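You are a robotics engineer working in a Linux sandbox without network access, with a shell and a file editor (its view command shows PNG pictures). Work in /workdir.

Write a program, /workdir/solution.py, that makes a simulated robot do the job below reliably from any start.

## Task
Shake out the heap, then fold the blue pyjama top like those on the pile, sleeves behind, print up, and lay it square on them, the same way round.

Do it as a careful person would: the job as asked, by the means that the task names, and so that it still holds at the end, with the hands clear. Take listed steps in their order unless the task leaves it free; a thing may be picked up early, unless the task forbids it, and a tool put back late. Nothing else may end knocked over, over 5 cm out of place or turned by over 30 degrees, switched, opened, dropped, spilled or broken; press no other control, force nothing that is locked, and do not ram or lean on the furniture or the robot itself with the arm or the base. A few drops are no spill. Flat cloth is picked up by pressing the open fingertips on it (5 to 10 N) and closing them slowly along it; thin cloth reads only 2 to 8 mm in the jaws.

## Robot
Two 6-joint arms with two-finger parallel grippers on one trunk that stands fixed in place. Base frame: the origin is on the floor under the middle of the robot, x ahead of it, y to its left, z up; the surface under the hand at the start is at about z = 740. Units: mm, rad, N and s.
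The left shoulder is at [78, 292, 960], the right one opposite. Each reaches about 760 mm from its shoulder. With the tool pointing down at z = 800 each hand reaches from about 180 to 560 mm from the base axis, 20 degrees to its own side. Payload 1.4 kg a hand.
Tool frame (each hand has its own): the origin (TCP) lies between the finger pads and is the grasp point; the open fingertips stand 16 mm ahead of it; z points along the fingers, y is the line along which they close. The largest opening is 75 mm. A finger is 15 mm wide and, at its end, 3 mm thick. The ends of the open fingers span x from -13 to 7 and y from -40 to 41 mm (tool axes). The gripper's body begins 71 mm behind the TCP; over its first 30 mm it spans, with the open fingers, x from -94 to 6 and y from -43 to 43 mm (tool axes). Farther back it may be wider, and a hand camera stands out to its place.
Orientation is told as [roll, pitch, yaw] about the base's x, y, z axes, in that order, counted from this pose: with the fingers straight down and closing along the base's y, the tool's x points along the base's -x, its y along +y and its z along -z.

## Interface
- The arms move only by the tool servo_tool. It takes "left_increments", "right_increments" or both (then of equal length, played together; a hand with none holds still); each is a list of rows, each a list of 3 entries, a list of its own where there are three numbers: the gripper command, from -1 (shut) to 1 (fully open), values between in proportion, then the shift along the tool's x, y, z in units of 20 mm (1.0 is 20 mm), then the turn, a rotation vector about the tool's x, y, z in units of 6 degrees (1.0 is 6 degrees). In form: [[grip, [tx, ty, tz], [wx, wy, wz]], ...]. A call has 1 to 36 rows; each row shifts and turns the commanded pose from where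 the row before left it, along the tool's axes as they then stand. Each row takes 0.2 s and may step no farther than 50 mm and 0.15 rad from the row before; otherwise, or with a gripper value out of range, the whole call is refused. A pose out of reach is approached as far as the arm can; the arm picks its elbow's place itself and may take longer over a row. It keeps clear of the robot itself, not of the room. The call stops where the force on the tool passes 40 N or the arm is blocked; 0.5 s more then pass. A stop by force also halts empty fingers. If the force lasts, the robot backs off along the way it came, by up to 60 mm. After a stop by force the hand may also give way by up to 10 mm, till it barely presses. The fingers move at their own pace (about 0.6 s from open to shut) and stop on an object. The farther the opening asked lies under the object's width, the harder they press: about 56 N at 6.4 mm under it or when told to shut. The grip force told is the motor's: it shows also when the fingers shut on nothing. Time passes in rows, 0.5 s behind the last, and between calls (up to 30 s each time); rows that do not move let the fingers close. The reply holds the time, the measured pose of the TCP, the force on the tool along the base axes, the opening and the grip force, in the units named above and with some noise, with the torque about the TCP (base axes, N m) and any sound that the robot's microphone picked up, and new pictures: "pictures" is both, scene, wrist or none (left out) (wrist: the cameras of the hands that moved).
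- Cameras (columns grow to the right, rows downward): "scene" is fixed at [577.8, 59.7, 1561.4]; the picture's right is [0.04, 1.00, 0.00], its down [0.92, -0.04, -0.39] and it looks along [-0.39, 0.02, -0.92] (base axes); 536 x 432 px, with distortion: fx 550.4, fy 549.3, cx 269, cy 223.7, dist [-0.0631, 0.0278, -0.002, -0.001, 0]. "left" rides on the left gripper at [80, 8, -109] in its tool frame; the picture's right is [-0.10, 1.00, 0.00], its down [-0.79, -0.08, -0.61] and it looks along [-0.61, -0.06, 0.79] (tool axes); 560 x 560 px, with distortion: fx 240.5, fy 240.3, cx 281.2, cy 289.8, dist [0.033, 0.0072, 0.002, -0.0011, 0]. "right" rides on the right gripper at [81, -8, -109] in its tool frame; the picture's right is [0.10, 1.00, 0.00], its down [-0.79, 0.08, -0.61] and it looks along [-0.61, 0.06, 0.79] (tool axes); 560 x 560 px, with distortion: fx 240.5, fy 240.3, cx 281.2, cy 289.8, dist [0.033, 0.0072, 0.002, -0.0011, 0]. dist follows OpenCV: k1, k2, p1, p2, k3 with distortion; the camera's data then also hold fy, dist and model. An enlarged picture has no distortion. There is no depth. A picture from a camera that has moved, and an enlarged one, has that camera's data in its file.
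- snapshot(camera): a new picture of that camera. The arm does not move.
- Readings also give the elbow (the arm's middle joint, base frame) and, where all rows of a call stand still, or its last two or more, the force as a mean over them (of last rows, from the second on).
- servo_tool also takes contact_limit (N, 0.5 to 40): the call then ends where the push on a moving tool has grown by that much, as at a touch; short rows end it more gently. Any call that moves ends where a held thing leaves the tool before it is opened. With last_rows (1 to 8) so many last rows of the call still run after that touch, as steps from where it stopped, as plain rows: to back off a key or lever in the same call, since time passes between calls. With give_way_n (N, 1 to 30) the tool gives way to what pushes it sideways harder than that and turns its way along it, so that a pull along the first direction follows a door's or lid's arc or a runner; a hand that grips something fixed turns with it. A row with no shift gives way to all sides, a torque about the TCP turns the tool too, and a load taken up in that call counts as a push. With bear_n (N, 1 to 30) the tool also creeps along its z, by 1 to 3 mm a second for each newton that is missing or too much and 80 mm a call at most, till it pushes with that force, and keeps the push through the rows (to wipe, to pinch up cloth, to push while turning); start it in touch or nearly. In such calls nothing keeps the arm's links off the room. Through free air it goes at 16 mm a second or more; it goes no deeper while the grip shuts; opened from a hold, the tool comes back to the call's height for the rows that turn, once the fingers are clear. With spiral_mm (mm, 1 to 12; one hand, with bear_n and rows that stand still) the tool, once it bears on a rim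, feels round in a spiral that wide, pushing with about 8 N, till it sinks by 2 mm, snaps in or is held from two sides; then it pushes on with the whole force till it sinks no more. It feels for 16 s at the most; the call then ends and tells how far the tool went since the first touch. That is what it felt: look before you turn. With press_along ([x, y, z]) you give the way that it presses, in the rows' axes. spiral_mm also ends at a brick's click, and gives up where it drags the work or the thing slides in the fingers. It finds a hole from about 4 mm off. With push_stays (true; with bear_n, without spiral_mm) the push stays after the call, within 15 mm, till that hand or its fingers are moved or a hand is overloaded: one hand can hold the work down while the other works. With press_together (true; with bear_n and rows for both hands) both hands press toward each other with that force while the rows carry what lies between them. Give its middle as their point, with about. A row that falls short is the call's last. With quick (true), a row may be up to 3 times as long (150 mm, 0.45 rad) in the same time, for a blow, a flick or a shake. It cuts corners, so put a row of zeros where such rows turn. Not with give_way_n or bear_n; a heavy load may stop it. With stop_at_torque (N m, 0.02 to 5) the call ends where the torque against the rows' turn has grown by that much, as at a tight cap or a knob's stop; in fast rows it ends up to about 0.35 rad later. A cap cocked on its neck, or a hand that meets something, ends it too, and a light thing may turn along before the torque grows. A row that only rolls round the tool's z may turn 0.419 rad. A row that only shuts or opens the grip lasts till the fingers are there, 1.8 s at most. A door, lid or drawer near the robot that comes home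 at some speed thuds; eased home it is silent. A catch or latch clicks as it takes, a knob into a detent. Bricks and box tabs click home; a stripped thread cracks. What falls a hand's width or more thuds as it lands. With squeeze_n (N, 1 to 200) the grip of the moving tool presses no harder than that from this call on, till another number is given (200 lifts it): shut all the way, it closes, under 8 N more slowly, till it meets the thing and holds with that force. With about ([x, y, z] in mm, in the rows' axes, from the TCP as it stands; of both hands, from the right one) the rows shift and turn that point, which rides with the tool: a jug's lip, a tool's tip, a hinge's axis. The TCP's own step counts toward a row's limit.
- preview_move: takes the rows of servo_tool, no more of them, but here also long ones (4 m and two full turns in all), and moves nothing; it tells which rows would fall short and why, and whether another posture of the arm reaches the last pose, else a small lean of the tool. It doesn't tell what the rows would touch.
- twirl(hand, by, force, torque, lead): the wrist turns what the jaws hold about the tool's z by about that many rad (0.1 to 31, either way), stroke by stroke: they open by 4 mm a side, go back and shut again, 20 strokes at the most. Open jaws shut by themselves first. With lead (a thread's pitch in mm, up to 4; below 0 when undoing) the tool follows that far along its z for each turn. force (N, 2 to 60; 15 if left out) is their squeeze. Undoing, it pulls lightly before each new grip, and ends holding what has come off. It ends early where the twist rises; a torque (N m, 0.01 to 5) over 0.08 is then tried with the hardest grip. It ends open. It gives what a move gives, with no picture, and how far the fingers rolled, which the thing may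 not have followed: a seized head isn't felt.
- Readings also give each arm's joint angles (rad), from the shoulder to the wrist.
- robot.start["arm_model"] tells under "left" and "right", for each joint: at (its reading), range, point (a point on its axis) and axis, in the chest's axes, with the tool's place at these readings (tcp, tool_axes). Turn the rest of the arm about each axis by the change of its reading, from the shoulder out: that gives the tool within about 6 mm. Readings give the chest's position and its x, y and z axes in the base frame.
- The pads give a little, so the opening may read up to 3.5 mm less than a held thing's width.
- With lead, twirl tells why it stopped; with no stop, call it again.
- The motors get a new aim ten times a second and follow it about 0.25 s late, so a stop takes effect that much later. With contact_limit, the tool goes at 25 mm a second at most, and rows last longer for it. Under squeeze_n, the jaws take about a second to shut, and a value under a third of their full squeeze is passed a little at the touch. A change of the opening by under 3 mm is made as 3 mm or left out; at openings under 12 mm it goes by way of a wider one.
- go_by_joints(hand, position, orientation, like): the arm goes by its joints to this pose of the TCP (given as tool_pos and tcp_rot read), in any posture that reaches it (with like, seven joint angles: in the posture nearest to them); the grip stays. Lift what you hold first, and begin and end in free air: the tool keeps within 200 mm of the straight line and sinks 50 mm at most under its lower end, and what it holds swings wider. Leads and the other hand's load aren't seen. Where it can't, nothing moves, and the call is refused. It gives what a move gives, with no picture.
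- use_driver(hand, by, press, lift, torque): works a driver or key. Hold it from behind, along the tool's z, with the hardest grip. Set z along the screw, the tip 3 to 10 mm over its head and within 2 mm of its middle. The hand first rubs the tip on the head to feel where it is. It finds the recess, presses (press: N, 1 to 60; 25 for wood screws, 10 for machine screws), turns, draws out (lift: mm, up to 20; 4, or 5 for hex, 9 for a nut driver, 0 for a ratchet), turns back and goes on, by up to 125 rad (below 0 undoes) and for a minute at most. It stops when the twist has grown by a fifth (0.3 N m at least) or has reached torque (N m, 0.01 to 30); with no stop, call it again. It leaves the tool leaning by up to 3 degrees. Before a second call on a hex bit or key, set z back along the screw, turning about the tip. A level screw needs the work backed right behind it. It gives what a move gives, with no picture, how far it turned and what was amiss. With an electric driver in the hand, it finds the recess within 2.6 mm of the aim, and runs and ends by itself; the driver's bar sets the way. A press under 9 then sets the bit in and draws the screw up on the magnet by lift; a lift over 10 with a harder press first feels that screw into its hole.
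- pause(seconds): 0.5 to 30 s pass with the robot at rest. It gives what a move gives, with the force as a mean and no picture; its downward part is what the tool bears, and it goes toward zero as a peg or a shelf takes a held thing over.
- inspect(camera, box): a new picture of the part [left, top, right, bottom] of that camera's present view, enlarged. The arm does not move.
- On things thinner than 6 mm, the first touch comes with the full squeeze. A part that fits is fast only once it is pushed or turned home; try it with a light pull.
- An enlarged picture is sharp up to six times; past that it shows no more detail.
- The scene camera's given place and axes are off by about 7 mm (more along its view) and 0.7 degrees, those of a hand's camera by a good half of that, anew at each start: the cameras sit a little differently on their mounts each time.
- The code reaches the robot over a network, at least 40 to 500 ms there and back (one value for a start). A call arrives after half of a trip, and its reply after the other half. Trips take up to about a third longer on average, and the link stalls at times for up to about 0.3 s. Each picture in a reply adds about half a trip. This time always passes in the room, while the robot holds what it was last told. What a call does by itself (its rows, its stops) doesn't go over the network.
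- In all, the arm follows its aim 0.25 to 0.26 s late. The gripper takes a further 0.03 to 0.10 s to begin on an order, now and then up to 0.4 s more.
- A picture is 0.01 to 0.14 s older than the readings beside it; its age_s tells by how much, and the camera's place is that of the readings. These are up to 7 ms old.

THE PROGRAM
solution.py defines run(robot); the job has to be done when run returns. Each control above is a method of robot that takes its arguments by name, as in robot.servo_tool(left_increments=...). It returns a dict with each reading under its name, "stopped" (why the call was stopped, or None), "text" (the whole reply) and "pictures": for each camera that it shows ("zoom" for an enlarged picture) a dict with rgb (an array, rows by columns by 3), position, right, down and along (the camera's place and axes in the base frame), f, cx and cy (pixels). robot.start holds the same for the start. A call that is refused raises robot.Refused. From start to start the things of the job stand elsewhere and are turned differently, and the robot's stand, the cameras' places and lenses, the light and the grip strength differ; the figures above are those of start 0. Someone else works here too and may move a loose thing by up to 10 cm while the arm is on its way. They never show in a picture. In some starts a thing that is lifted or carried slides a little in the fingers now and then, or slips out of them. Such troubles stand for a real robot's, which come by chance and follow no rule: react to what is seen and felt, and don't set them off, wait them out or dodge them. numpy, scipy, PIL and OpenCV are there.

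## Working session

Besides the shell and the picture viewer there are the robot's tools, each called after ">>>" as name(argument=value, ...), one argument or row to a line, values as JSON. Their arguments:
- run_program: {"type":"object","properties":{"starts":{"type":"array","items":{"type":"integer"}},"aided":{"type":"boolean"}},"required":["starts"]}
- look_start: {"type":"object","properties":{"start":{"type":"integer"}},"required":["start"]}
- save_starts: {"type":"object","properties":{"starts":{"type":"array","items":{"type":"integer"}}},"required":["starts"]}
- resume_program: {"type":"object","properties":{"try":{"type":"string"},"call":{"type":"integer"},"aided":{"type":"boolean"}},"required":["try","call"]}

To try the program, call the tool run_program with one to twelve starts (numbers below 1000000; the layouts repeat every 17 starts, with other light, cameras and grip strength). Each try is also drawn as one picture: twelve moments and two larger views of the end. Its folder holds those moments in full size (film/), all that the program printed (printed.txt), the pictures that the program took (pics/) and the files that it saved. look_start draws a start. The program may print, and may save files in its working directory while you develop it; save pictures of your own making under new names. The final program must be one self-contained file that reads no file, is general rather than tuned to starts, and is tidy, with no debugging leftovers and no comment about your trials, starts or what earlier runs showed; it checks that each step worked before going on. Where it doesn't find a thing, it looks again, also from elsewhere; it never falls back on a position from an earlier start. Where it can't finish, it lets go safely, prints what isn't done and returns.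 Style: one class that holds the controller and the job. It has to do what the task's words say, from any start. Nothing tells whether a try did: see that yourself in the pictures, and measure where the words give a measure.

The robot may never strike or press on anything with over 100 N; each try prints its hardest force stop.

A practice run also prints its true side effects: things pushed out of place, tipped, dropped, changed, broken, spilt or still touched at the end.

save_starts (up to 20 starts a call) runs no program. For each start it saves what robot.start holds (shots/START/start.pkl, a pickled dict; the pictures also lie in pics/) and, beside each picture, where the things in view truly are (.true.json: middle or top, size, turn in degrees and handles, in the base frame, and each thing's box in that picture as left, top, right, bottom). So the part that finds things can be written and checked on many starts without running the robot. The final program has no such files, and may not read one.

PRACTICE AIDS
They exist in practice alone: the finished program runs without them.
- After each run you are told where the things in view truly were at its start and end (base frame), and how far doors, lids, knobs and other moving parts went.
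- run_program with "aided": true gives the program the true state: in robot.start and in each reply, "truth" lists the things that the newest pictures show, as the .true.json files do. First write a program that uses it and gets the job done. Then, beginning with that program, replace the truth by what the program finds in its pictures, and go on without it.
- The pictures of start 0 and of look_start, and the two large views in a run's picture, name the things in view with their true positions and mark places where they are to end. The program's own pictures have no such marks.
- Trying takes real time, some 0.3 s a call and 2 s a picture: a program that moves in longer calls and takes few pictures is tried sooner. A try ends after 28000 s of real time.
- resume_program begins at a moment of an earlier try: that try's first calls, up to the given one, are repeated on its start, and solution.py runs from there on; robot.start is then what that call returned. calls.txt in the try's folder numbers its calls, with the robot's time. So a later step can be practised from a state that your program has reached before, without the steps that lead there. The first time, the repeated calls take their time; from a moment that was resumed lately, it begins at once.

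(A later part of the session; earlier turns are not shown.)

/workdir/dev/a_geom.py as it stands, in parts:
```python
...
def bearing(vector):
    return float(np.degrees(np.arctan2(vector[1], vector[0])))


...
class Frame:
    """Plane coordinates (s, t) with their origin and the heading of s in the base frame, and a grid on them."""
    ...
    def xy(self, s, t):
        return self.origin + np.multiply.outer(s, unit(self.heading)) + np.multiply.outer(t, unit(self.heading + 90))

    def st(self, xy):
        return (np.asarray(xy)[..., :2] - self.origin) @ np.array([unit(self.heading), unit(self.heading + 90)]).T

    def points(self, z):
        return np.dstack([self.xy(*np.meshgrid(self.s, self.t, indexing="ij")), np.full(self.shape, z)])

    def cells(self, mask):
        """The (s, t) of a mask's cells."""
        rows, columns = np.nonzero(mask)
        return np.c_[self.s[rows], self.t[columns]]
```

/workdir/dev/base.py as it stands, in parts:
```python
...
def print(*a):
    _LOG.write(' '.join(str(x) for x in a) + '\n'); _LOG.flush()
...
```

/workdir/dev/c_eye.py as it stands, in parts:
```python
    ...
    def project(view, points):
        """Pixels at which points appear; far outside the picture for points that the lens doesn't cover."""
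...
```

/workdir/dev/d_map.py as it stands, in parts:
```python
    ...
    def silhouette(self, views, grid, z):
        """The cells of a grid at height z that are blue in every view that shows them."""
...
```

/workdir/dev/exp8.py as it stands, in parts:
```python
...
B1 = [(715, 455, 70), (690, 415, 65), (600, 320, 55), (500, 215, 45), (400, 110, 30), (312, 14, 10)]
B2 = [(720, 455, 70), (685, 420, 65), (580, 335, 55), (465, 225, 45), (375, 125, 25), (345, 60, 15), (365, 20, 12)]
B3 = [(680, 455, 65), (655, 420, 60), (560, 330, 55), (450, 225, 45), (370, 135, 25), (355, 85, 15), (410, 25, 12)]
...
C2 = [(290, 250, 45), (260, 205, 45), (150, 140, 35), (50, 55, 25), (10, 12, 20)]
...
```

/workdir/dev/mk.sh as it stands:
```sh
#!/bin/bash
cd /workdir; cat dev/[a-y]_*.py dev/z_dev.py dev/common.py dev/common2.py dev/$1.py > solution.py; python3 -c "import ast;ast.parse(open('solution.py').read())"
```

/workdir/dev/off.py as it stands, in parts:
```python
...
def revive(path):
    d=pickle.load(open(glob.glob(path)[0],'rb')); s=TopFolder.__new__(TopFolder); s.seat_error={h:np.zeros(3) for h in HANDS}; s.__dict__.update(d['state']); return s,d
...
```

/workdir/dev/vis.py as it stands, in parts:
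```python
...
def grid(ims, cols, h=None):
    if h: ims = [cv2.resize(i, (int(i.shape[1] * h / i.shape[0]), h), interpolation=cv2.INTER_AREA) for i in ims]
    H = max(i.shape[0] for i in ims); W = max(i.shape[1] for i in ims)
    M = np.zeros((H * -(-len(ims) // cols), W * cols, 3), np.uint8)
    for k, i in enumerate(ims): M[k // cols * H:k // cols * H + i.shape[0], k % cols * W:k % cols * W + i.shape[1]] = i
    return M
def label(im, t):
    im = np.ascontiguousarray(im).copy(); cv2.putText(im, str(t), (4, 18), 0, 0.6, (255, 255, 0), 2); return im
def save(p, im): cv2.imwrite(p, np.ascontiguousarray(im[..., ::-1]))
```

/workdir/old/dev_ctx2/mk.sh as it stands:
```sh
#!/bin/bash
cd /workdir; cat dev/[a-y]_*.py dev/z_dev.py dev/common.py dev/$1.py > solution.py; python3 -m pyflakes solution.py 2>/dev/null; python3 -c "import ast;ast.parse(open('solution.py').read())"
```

```bash
cd /workdir; export OMP_NUM_THREADS=1; python3 dev/st.py 022 '3,5,11,14,15,20,22,28,8,13,4,6' 'flat,hem,end' 2 9; for k in 3 5 11 14 15 20 22 28 8 13 4 6; do echo "== $k"; grep -E "^moon|EXC|SCORE" runs/022_start$k/log.txt; done
```

```text
== 3
moon [167.1 -16.8] 1880.0 heading 180 top 13.0 end 397.0 neck (array([24., -4.]), [[381, -135], [360, 130], [109, 184], [113, -213]])
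moon [163.2 -10. ] 1748.0 neck (array([ 12., -11.]), [[92, -114], [70, 164], [97, 156], [143, -165]]) fold ends -146.0 168.0
SCORE corners [[87, -80], [70, 91], [-141, 57], [-108, -96]] neck [84. 21.] top 848.0 own [[-53, -43], [-61, 9], [41, -29], [-22, -86]]
== 5
moon [167.6 -11. ] 1816.0 heading 177 top 8.0 end 386.0 neck (array([26., 14.]), [[331, -138], [328, 141], [144, 181], [137, -192]])
moon [175.2 -10. ] 1152.0 neck (array([39., 15.]), [[73, -72], [61, 172], [96, 180], [157, -181]]) fold ends -135.0 175.0
SCORE corners [[76, -86], [62, 94], [-95, 84], [-103, -77]] neck [75. -7.] top 845.0 own [[45, 2], [52, -13], [-38, 12], [-26, -18]]
== 11
moon [167.4   5.3] 1328.0 heading 184 top 36.0 end 341.0 neck (array([43., 13.]), [[255, -127], [274, 117], [142, 198], [87, -191]])
moon [168.5 -10. ] 2060.0 neck (array([47.,  2.]), [[110, -144], [51, 136], [126, 109], [134, -216]]) fold ends -156.0 142.0
SCORE corners [[70, -88], [83, 88], [-127, 66], [-113, -72]] neck [75. -0.] top 837.0 own [[48, -21], [64, -72], [-6, -63], [10, -31]]
== 14
moon [167.2  -2.9] 1716.0 heading 176 top 14.0 end 407.0 neck (array([23., -0.]), [[374, -145], [352, 126], [135, 185], [99, -223]])
moon [172.8 -10. ] 1804.0 neck (array([ 25., -21.]), [[50, -158], [57, 104], [124, 209], [158, -214]]) fold ends -173.0 146.0
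SCORE corners [[85, -78], [85, 100], [-119, 88], [-106, -72]] neck [93. 21.] top 823.0 own [[76, 0], [61, -66], [2, 12], [-26, -38]]
== 15
moon [176. -58.] 2192.0 heading 171 top 9.0 end 355.0 neck (array([ 15., -84.]), [[317, -88], [268, 141], [62, 149], [148, -179]])
moon [140.7 -10. ] 2476.0 neck (array([  0., -16.]), [[114, -67], [105, 208], [79, 189], [100, -46]]) fold ends -70.0 182.0
SCORE corners [[117, -83], [103, 92], [-156, 80], [-120, -90]] neck [116.  23.] top 822.0 own [[-32, 16], [-78, 37], [58, 27], [-16, -48]]
== 20
EXC ValueError('zero-size array to reduction operation minimum which has no identity') [('run', 927), ('spread', 872), ('min', 3302), ('_wrapreduction', 86)]
== 22
moon [166.7   8.6] 1668.0 heading 178 top 21.0 end 400.0 neck (array([34., 27.]), [[361, -133], [361, 136], [173, 202], [106, -203]])
moon [154.1 -10. ] 1712.0 neck (array([4., 3.]), [[55, -137], [55, 150], [121, 105], [109, -170]]) fold ends -163.0 150.0
SCORE corners [[97, -95], [92, 64], [-142, 49], [-113, -78]] neck [ 91. -20.] top 856.0 own [[-78, -63], [-90, 18], [16, 15], [16, -35]]
== 28
moon [166.8   6.5] 1768.0 heading 178 top 13.0 end 383.0 neck (array([23., 42.]), [[355, -152], [330, 116], [108, 97], [101, -190]])
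moon [167.1 -10. ] 1824.0 neck (array([29.,  6.]), [[67, -169], [63, 114], [143, 142], [140, -195]]) fold ends -147.0 138.0
SCORE corners [[71, -90], [74, 87], [-105, 86], [-105, -76]] neck [83. -0.] top 837.0 own [[35, -28], [58, -49], [-24, 7], [-13, -27]]
== 8
EXC ValueError('zero-size array to reduction operation minimum which has no identity') [('run', 927), ('spread', 872), ('min', 3302), ('_wrapreduction', 86)]
== 13
moon [167.3 -19.3] 1832.0 heading 179 top 16.0 end 394.0 neck (array([36., -6.]), [[363, -130], [368, 144], [146, 176], [142, -215]])
moon [158.9 -10. ] 1864.0 neck (array([ 8., 19.]), [[94, -116], [84, 141], [126, 217], [134, -174]]) fold ends -143.0 144.0
SCORE corners [[95, -93], [101, 60], [-145, 50], [-128, -96]] neck [114. -11.] top 831.0 own [[-37, -74], [-118, 41], [-21, 23], [1, -48]]
== 4
moon [167.3  -4.7] 1816.0 heading 176 top 10.0 end 353.0 neck (array([37., 21.]), [[308, -141], [300, 116], [98, 122], [132, -202]])
EXC AssertionError() [('run', 927), ('planK', 907)]
== 6
moon [173.2 -48.3] 1864.0 heading 173 top 1.0 end 369.0 neck (array([ 27., -62.]), [[358, -110], [291, 159], [100, 173], [150, -170]])
moon [170.3 -10. ] 1084.0 neck (array([ 75., -50.]), [[111, -36], [118, 219], [33, 205], [166, -106]]) fold ends -115.0 192.0
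SCORE corners [[82, -115], [112, 42], [-170, 53], [-122, -64]] neck [95. 16.] top 852.0 own [[-39, -37], [-143, 58], [85, -75], [-116, -37]]
```

View /workdir/tmp/a.png

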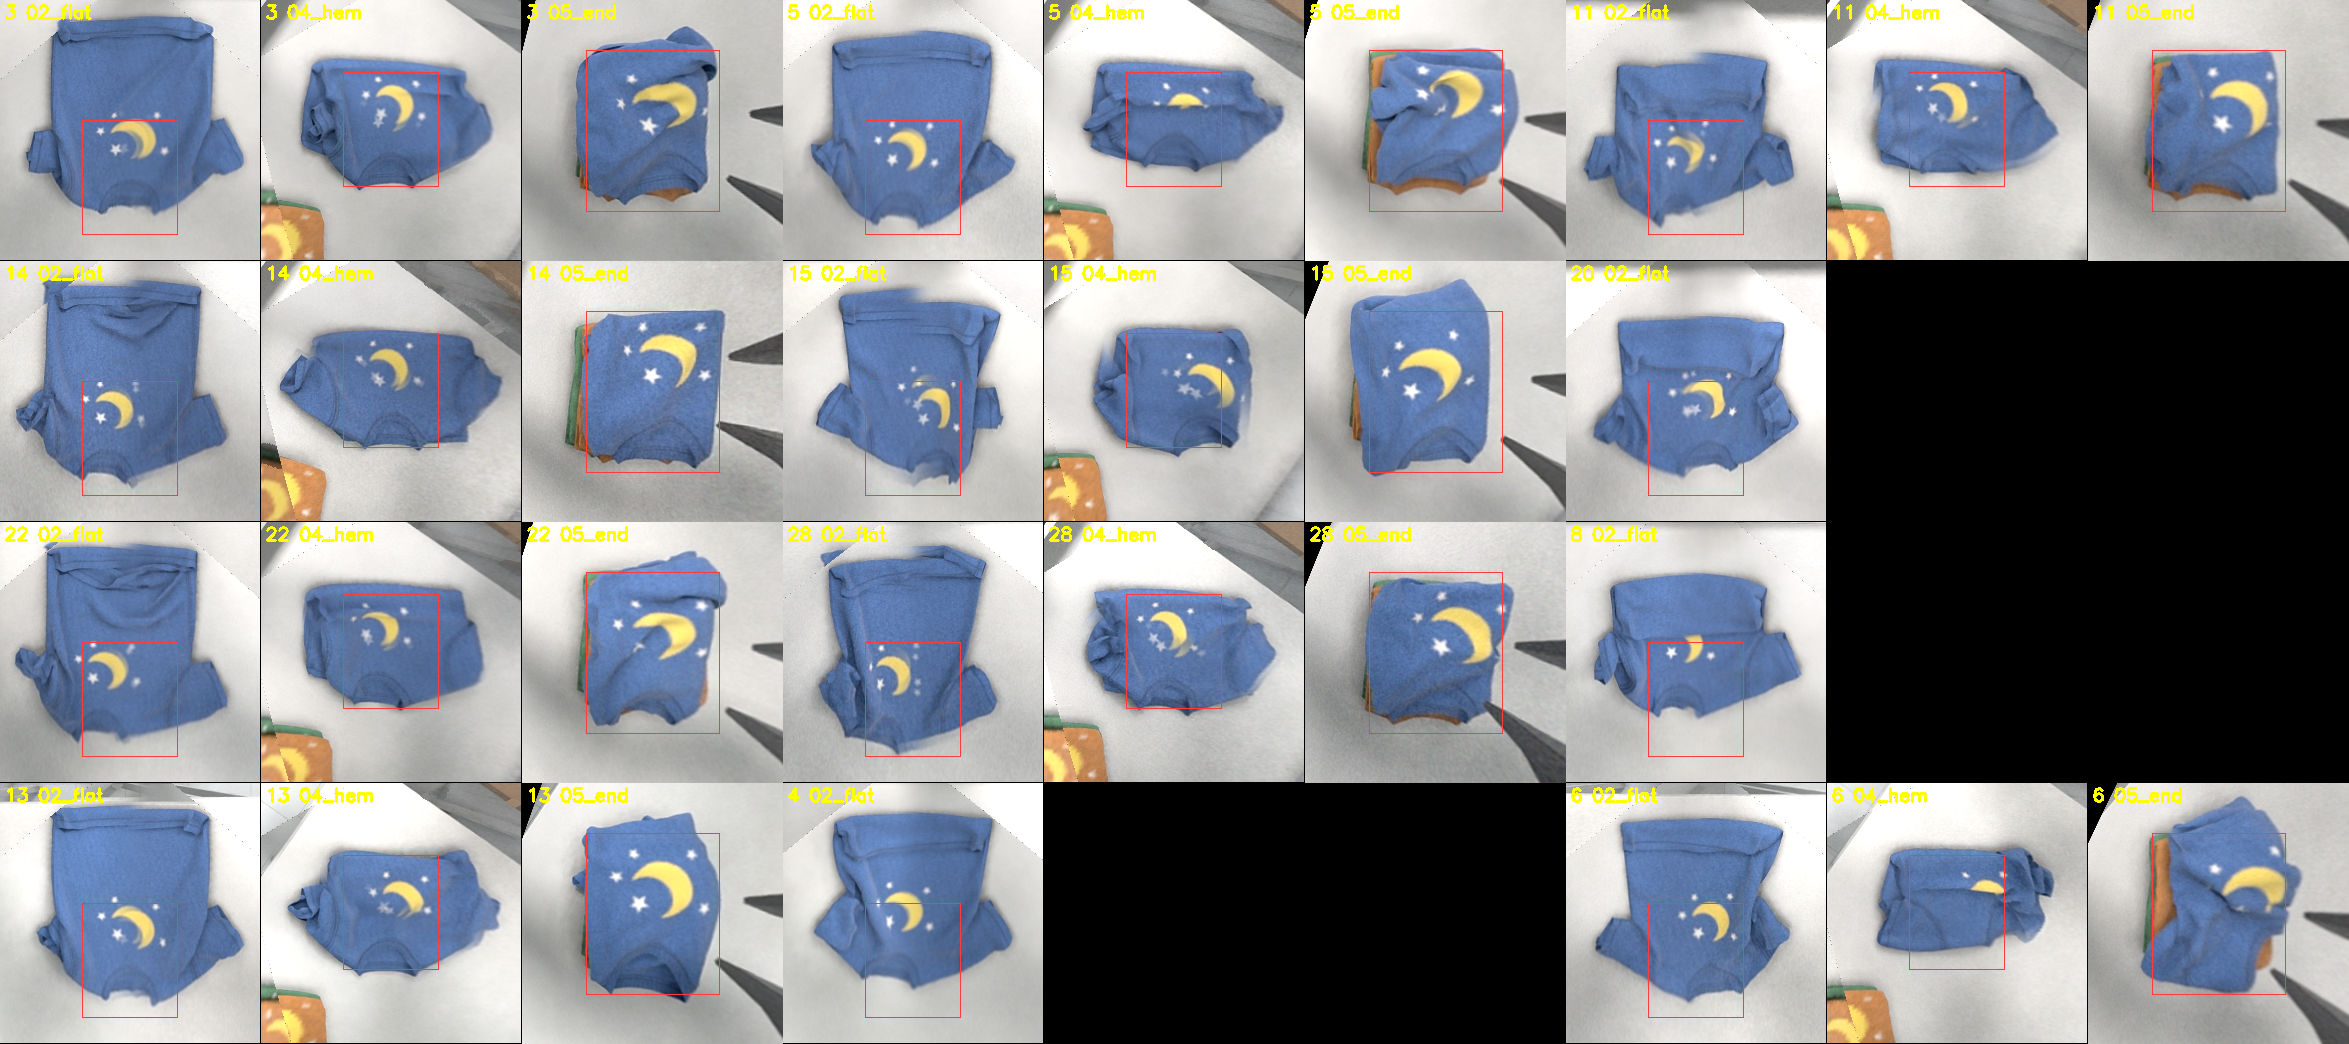

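```bash
cd /workdir; export OMP_NUM_THREADS=1
ls runs/022_start14/pics; python3 dev/st.py 022 '3,11,14,15,22,28,13,5' 'hem,end' 1.1 4
```

```text
000_left.json
000_left.png
000_right.json
000_right.png
000_scene.json
000_scene.png
001_left.json
001_left.png
001_right.json
001_right.png
002_left.json
002_left.png
002_right.json
002_right.png
004_left.json
004_left.png
004_right.json
004_right.png
005_left.json
005_left.png
005_right.json
005_right.png
022_left.json
022_left.png
022_right.json
022_right.png
023_left.json
023_left.png
023_right.json
023_right.png
033_scene.json
033_scene.png
038_left.json
038_left.png
038_right.json
038_right.png
039_left.json
039_left.png
039_right.json
039_right.png
047_scene.json
047_scene.png
062_right.json
062_right.png
063_left.json
063_left.png
063_right.json
063_right.png
065_left.json
065_left.png
065_right.json
065_right.png
073_scene.json
073_scene.png
074_scene.json
074_scene.png
079_right.json
079_right.png
```

View /workdir/tmp/a.png

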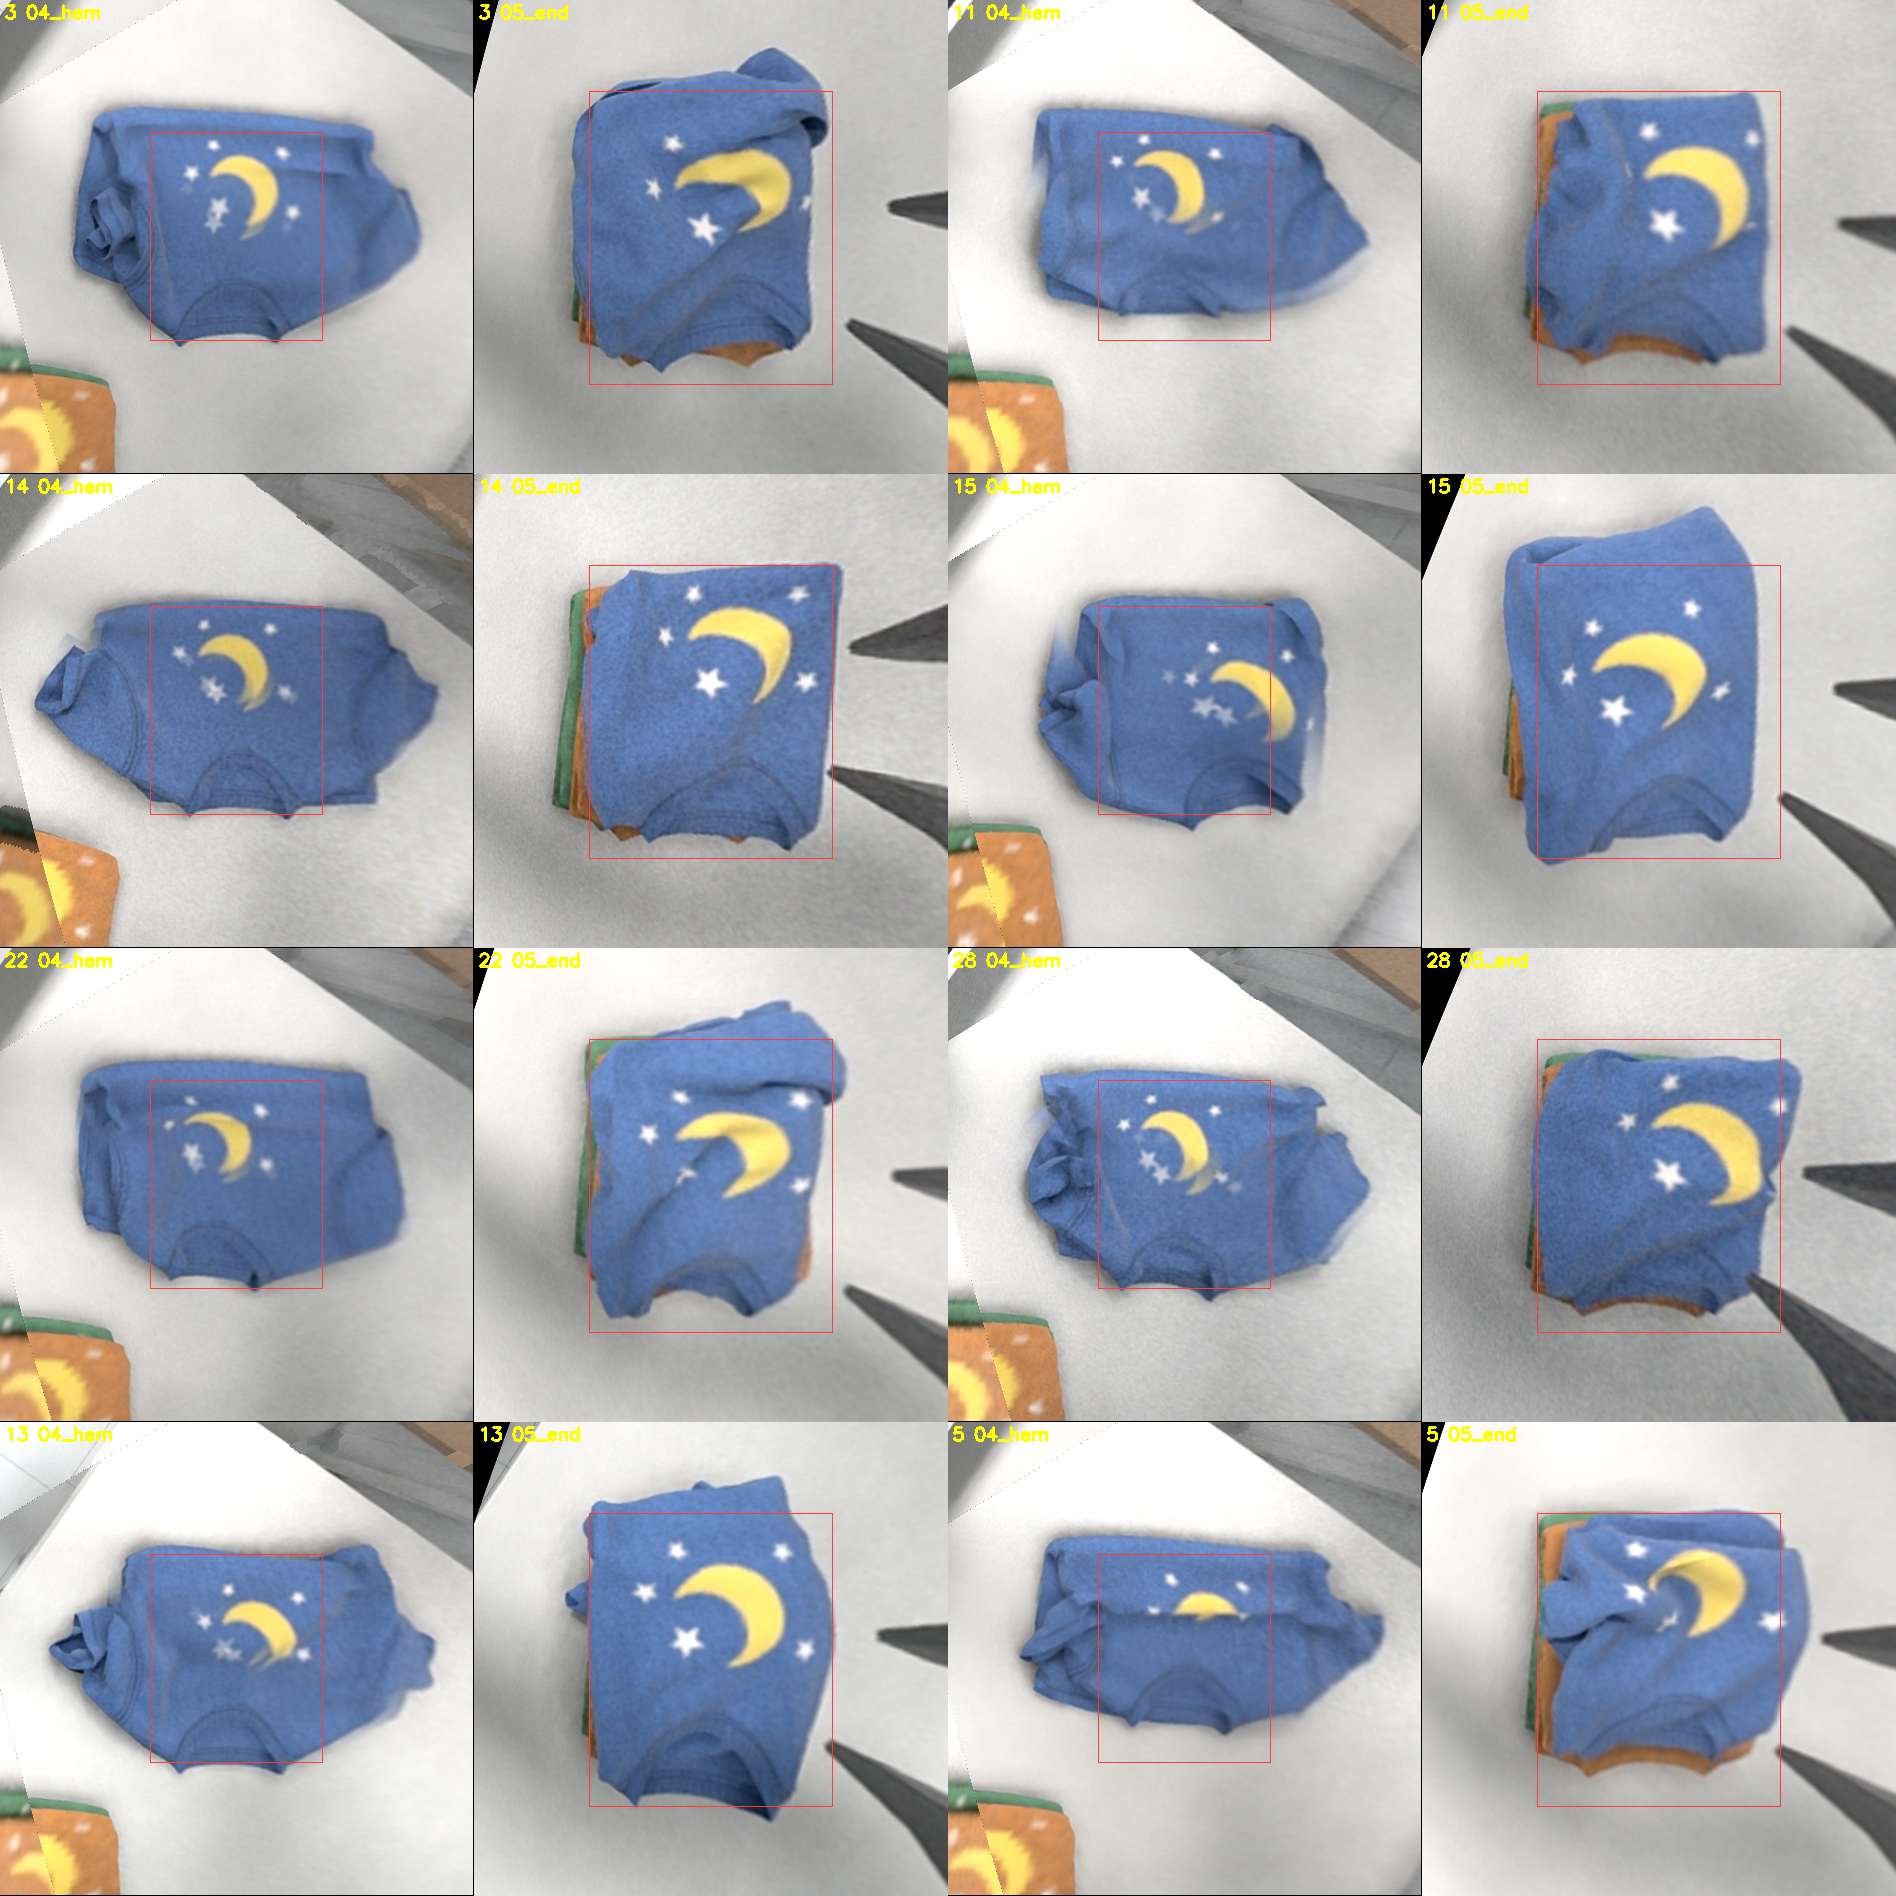

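```bash
cd /workdir; export OMP_NUM_THREADS=1; cat > tmp/v.py <<'E'
exec(open('/workdir/dev/off.py').read())
ims=[]
for k in (3,14,13,5):
    d=f'runs/022_start{k}/pics/'; fs=sorted(glob.glob(d+'*_right.png')); fl=sorted(glob.glob(d+'*_left.png'))
    for f,box in ((fs[4],(150,130,410,390)),(fl[4],(150,130,410,390)),(fs[5],(200,180,460,440)),(fl[5],(100,180,360,440))):
        im=cv2.imread(f)[...,::-1][box[1]:box[3],box[0]:box[2]]; ims.append(label(cv2.resize(im,None,fx=1.8,fy=1.8,interpolation=cv2.INTER_CUBIC),f[9:]))
save('tmp/a.png',grid(ims,4))
E
python3 tmp/v.py
```

```text
(no output)
```

View /workdir/tmp/a.png

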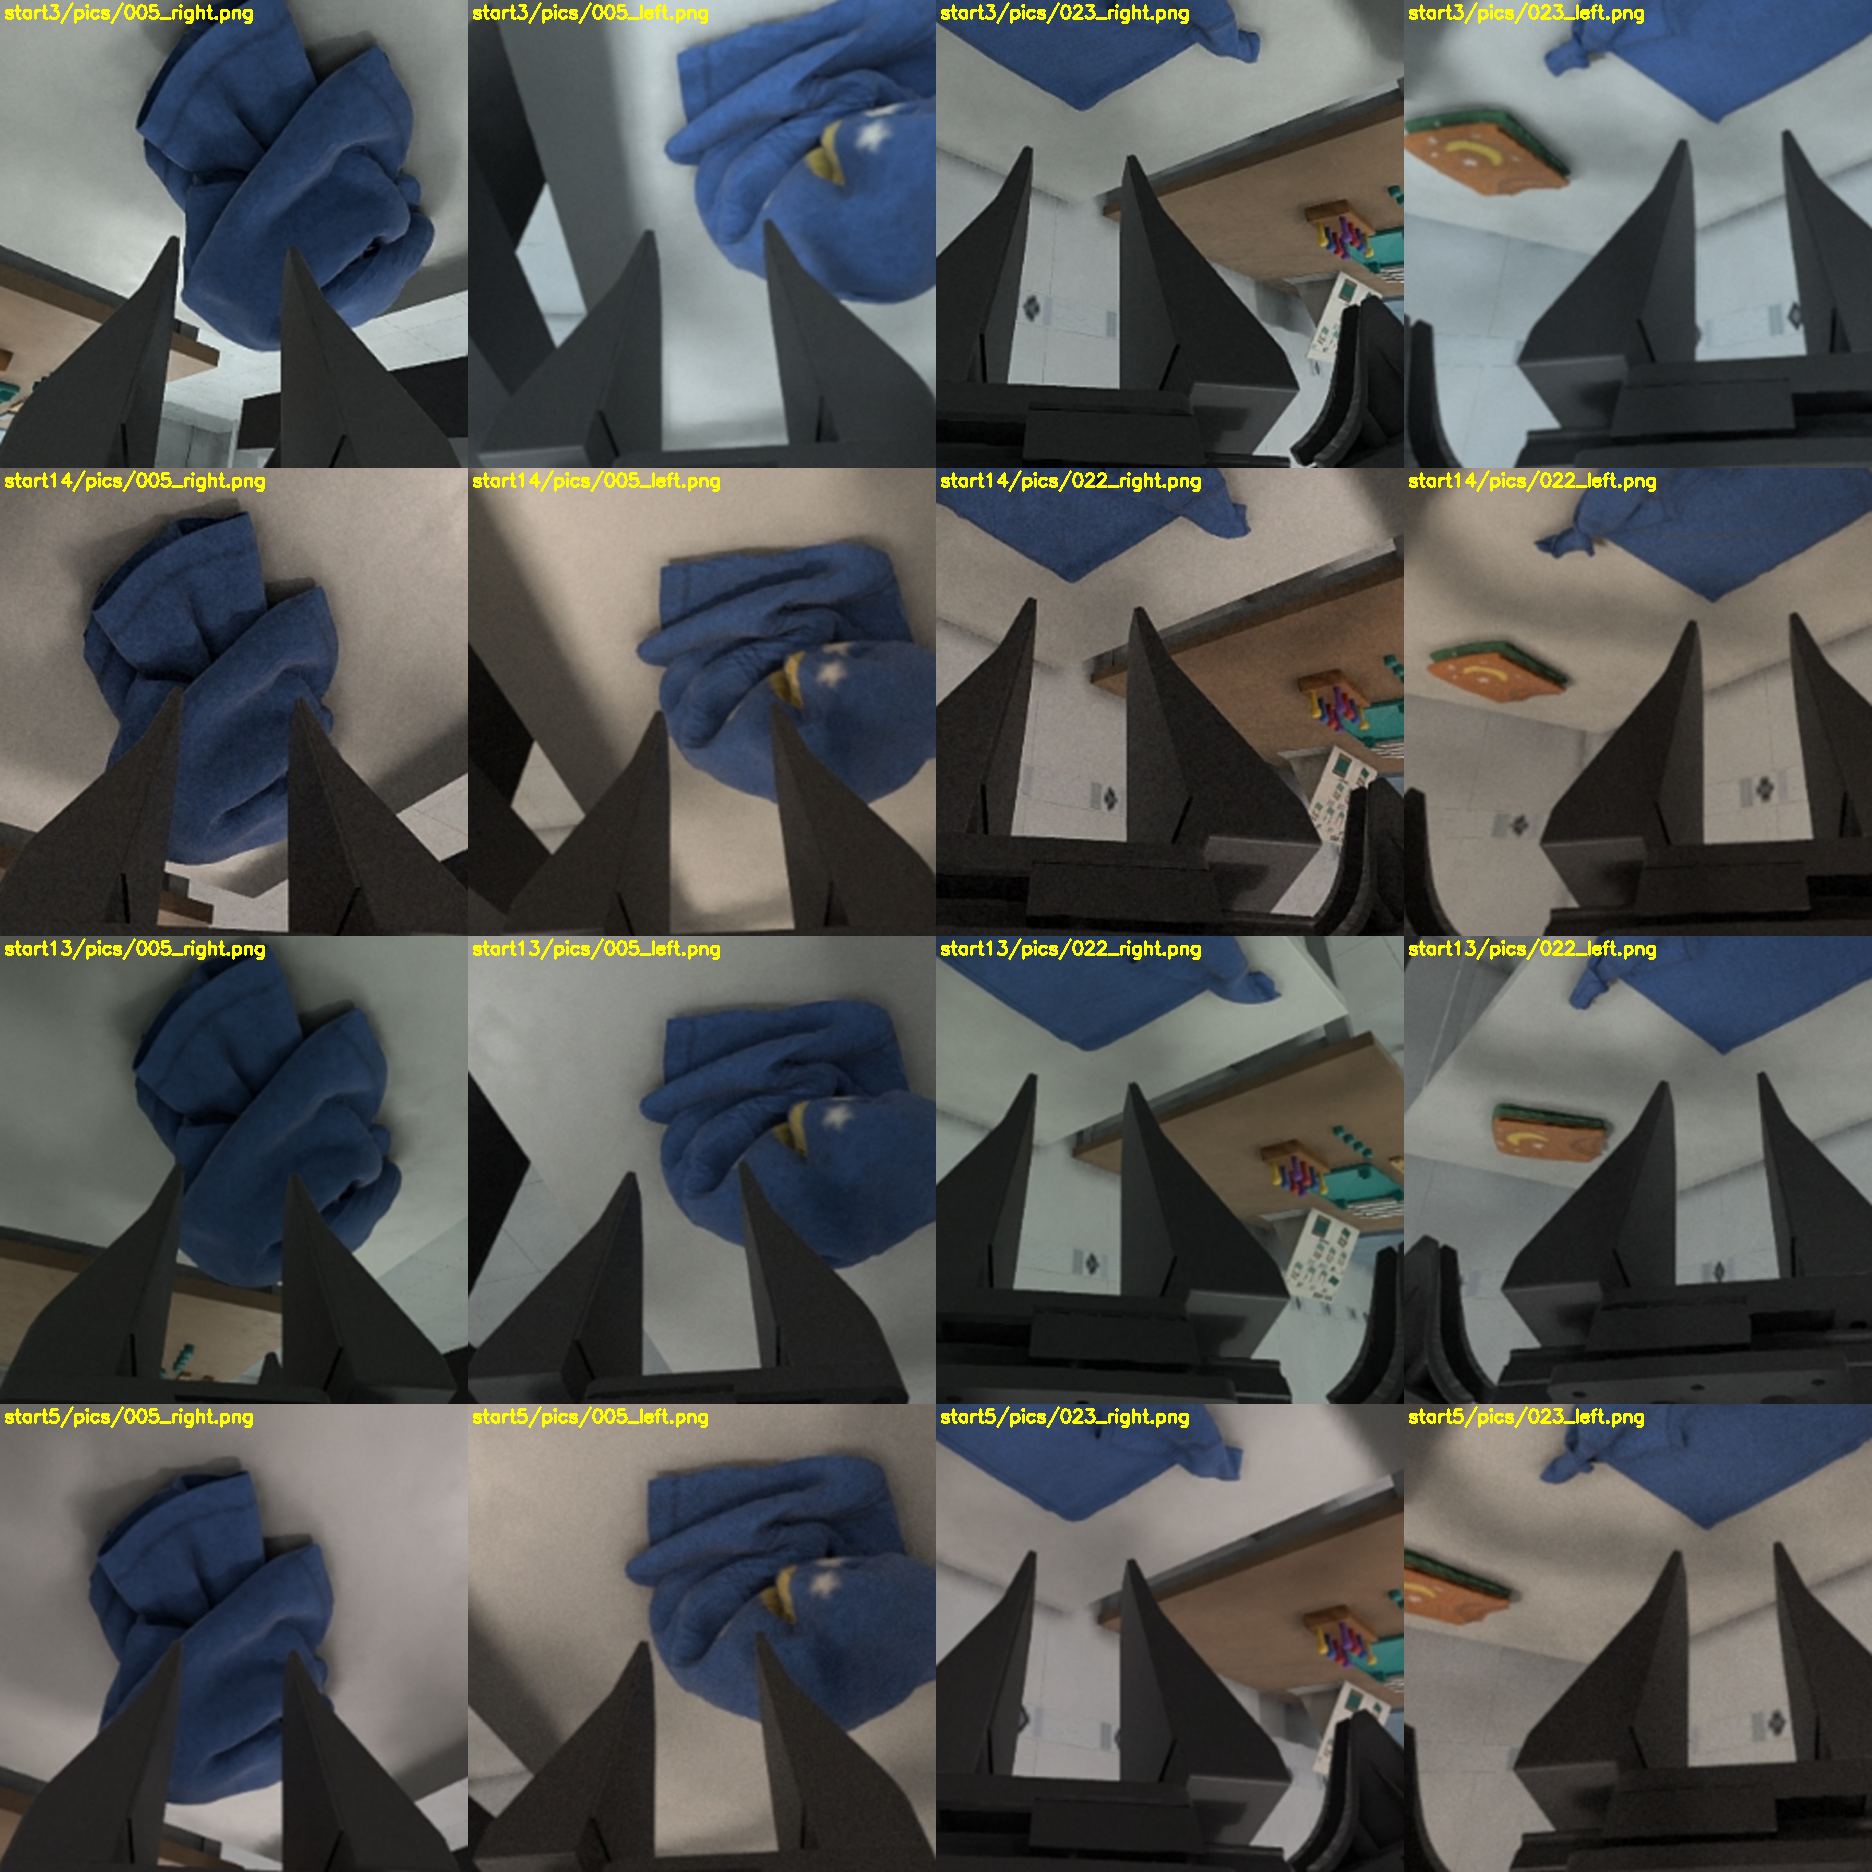

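```bash
cd /workdir; export OMP_NUM_THREADS=1; cat > tmp/v.py <<'E'
exec(open('/workdir/dev/off.py').read())
ims=[]
for k in (3,14,13,5):
    s,d=revive(f'tmp/sv{k}.pkl'); views=[v for v in d['views'] if v['camera']!='scene']
    g = Frame((450, 0), 0, (-350, 350), (-550, 450)); m = s.silhouette(views[2:], g, 744); P = g.cells(m)
    H = cv2.convexHull(P.astype(np.float32))[:, 0]; D = np.linalg.norm(H[:, None] - H, axis=2); i, j = np.unravel_index(D.argmax(), D.shape)
    ends = sorted([g.xy(*H[i]), g.xy(*H[j])], key=lambda p: -p[1]); a = bearing(ends[0] - ends[1]); print(k,ends,a,D.max())
    G=Frame((ends[0]+ends[1])/2,a,(-150,150),(-130,130),0.6); Pp=G.points(744)
    best=sorted(views,key=lambda v:np.linalg.norm(v['position'][:2]-ends[1]))[:2]
    for v in best:
        im=(cv2.remap(v['rgb'],*s.project(v,Pp),cv2.INTER_CUBIC).clip(0,2)**0.8*300).clip(0,255).astype(np.uint8)
        c=lambda p:(int((p[1]+130)/.6),int((p[0]+150)/.6))
        for p in G.st(g.xy(*H.T)): cv2.circle(im,c(p),2,(255,255,0),-1)
        for p in ((D.max()/2-10,0),(-D.max()/2+20,0)): cv2.circle(im,c(p),4,(255,0,0),-1)
        ims.append(label(im[::-1,::-1],f'{k} {v["camera"]}'))
save('tmp/a.png',grid(ims,4))
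E
python3 tmp/v.py
```

```text
3 [array([266., 192.]), array([452.,  64.])] 145.46533842860066 225.7875
14 [array([298., 186.]), array([426., -16.])] 122.36093755936989 239.14012
13 [array([410., 188.]), array([514., -24.])] 116.13100054493857 236.13556
5 [array([376., 172.]), array([488., -28.])] 119.24882633654695 229.22478
```

View /workdir/tmp/a.png

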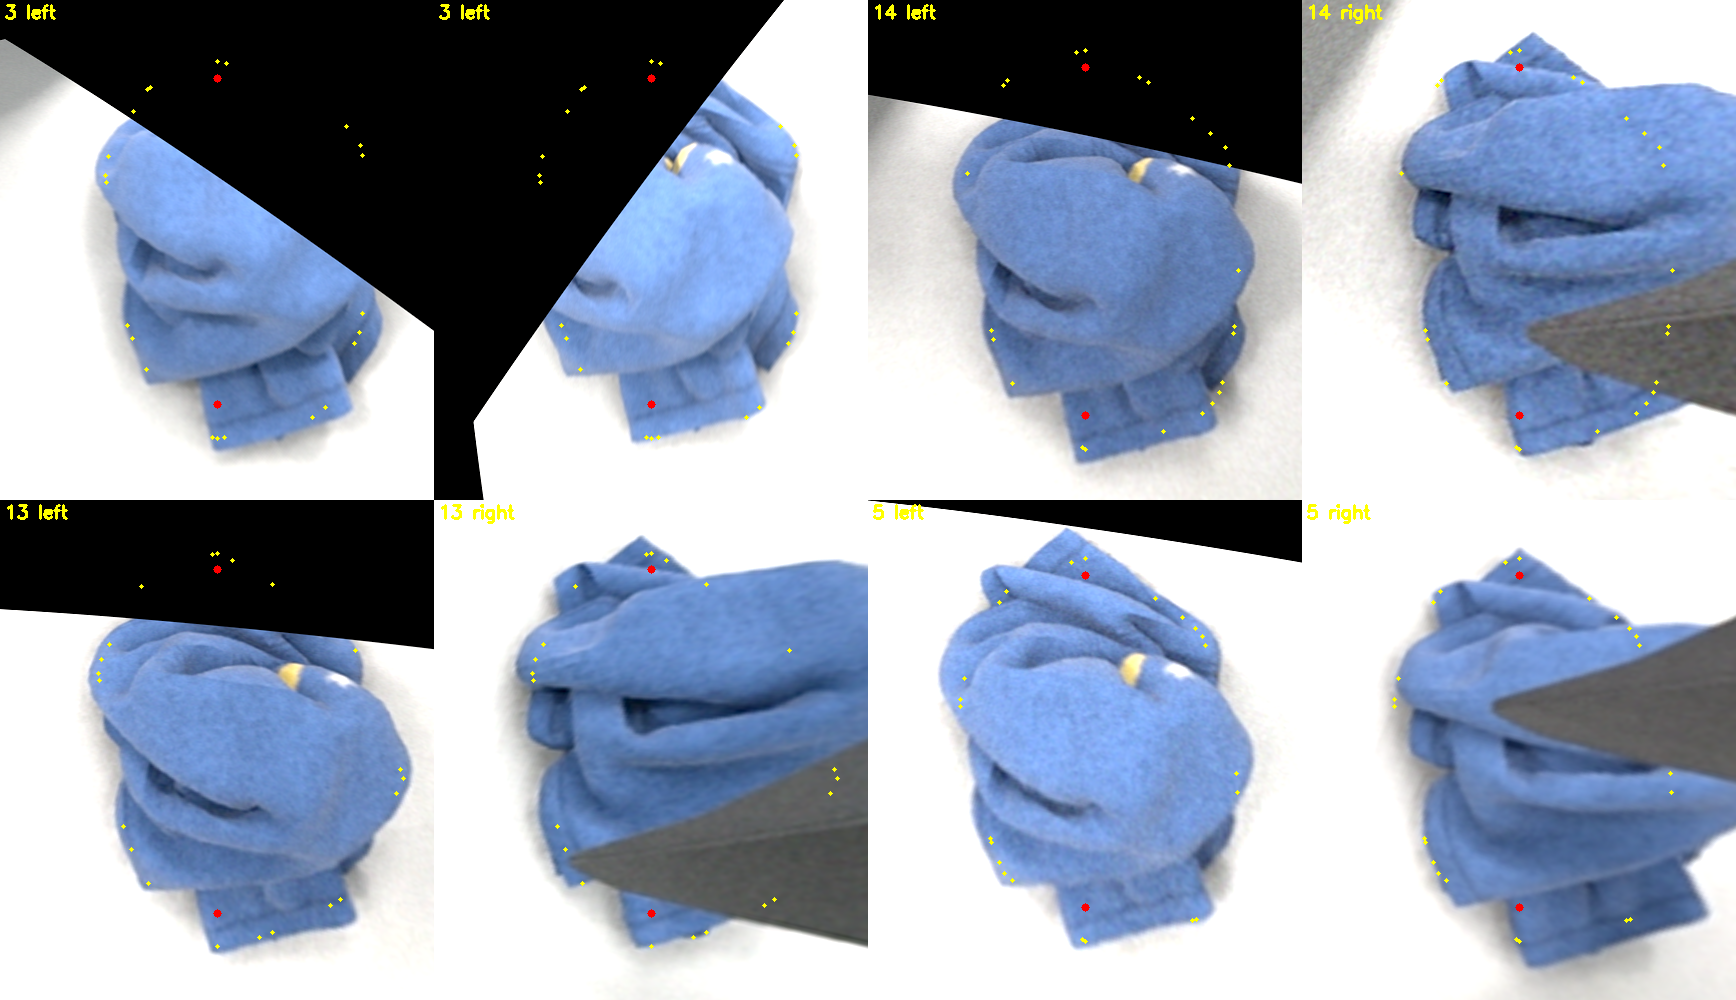

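```bash
cd /workdir; export OMP_NUM_THREADS=1; cat > tmp/v.py <<'E'
exec(open('/workdir/dev/off.py').read())
ims=[]
for k in (5,22,3,13,15,6):
    fs=sorted(glob.glob(f'runs/022_start{k}/pics/*_scene.png'))
    for f in fs[1:5]: ims.append(label(cv2.resize(cv2.imread(f)[...,::-1],None,fx=.7,fy=.7,interpolation=cv2.INTER_AREA),f[9:]))
save('tmp/a.png',grid(ims,4))
E
python3 tmp/v.py; for k in 3 13 14 22 5 15 28 6 4; do echo $k $(grep -E "^hem|^width" runs/022_start$k/log.txt | tail -n +4| tr -d 'ary()' | sed 's/\.[0-9]*//g'); done; tail -8 runs/022_start4/log.txt
```

```text
3 hem [[584, 112], [ 570, -152]] 264 width 274 272 width 270 266 width 163 167
13 hem [[590, 120], [ 570, -126]] 246 width 256 250 width 272 267 width 187 185
14 hem [[598, 92], [ 588, -168]] 260 width 270 266 width 270 269 width 167 174
22 hem [[586, 86], [ 578, -166]] 252 width 262 255 width 277 260 width 166 173
5 hem [[584, 106], [ 572, -162]] 268 width 278 265 width 276 267 width 147 158
15 width 239 229 width 172 165
28 hem [[608, 96], [ 556, -158]] 259 width 269 265 width 252 251 width 164 168
6 hem [[554, 120], [ 596, -138]] 261 width 271 260 width 232 221 width 172 176
4 hem [[586, 100], [ 556, -156]] 257 width 267 259
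t 70.0 real 438  | l [453 114 829] e[ 1 -1  7] F[-1  0  1] g36.4 | r [ 435 -154  829] e[1 1 8] F[0 1 2] g36.0
shift left [-4.  1.] [-4.   0.8] 0.95
shift right [-1. -2.] [-0.9 -1.3] 1.0
t 71.8 real 440  | l [449 116 781] e[ 1 -1  8] F[0 0 1] g36.4 | r [ 434 -157  781] e[2 2 8] F[-1  0  2] g36.0
t 73.2 real 447  | l [448 117 747] e[ 2 -2 12] F[-2 -1  5] g36.4 | r [ 432 -159  747] e[ 3  2 10] F[-2  1  6] g36.0
t 75.4 real 463  | l [448 117 738] e[ 3 -3 19] F[-4  1  8] g3.1 | r [ 432 -159  739] e[ 3  3 16] F[-4 -1  8] g0.0
held {'left': array([-4. ,  0.8])}
EXC AssertionError() [('run', 927), ('planK', 907)]
```

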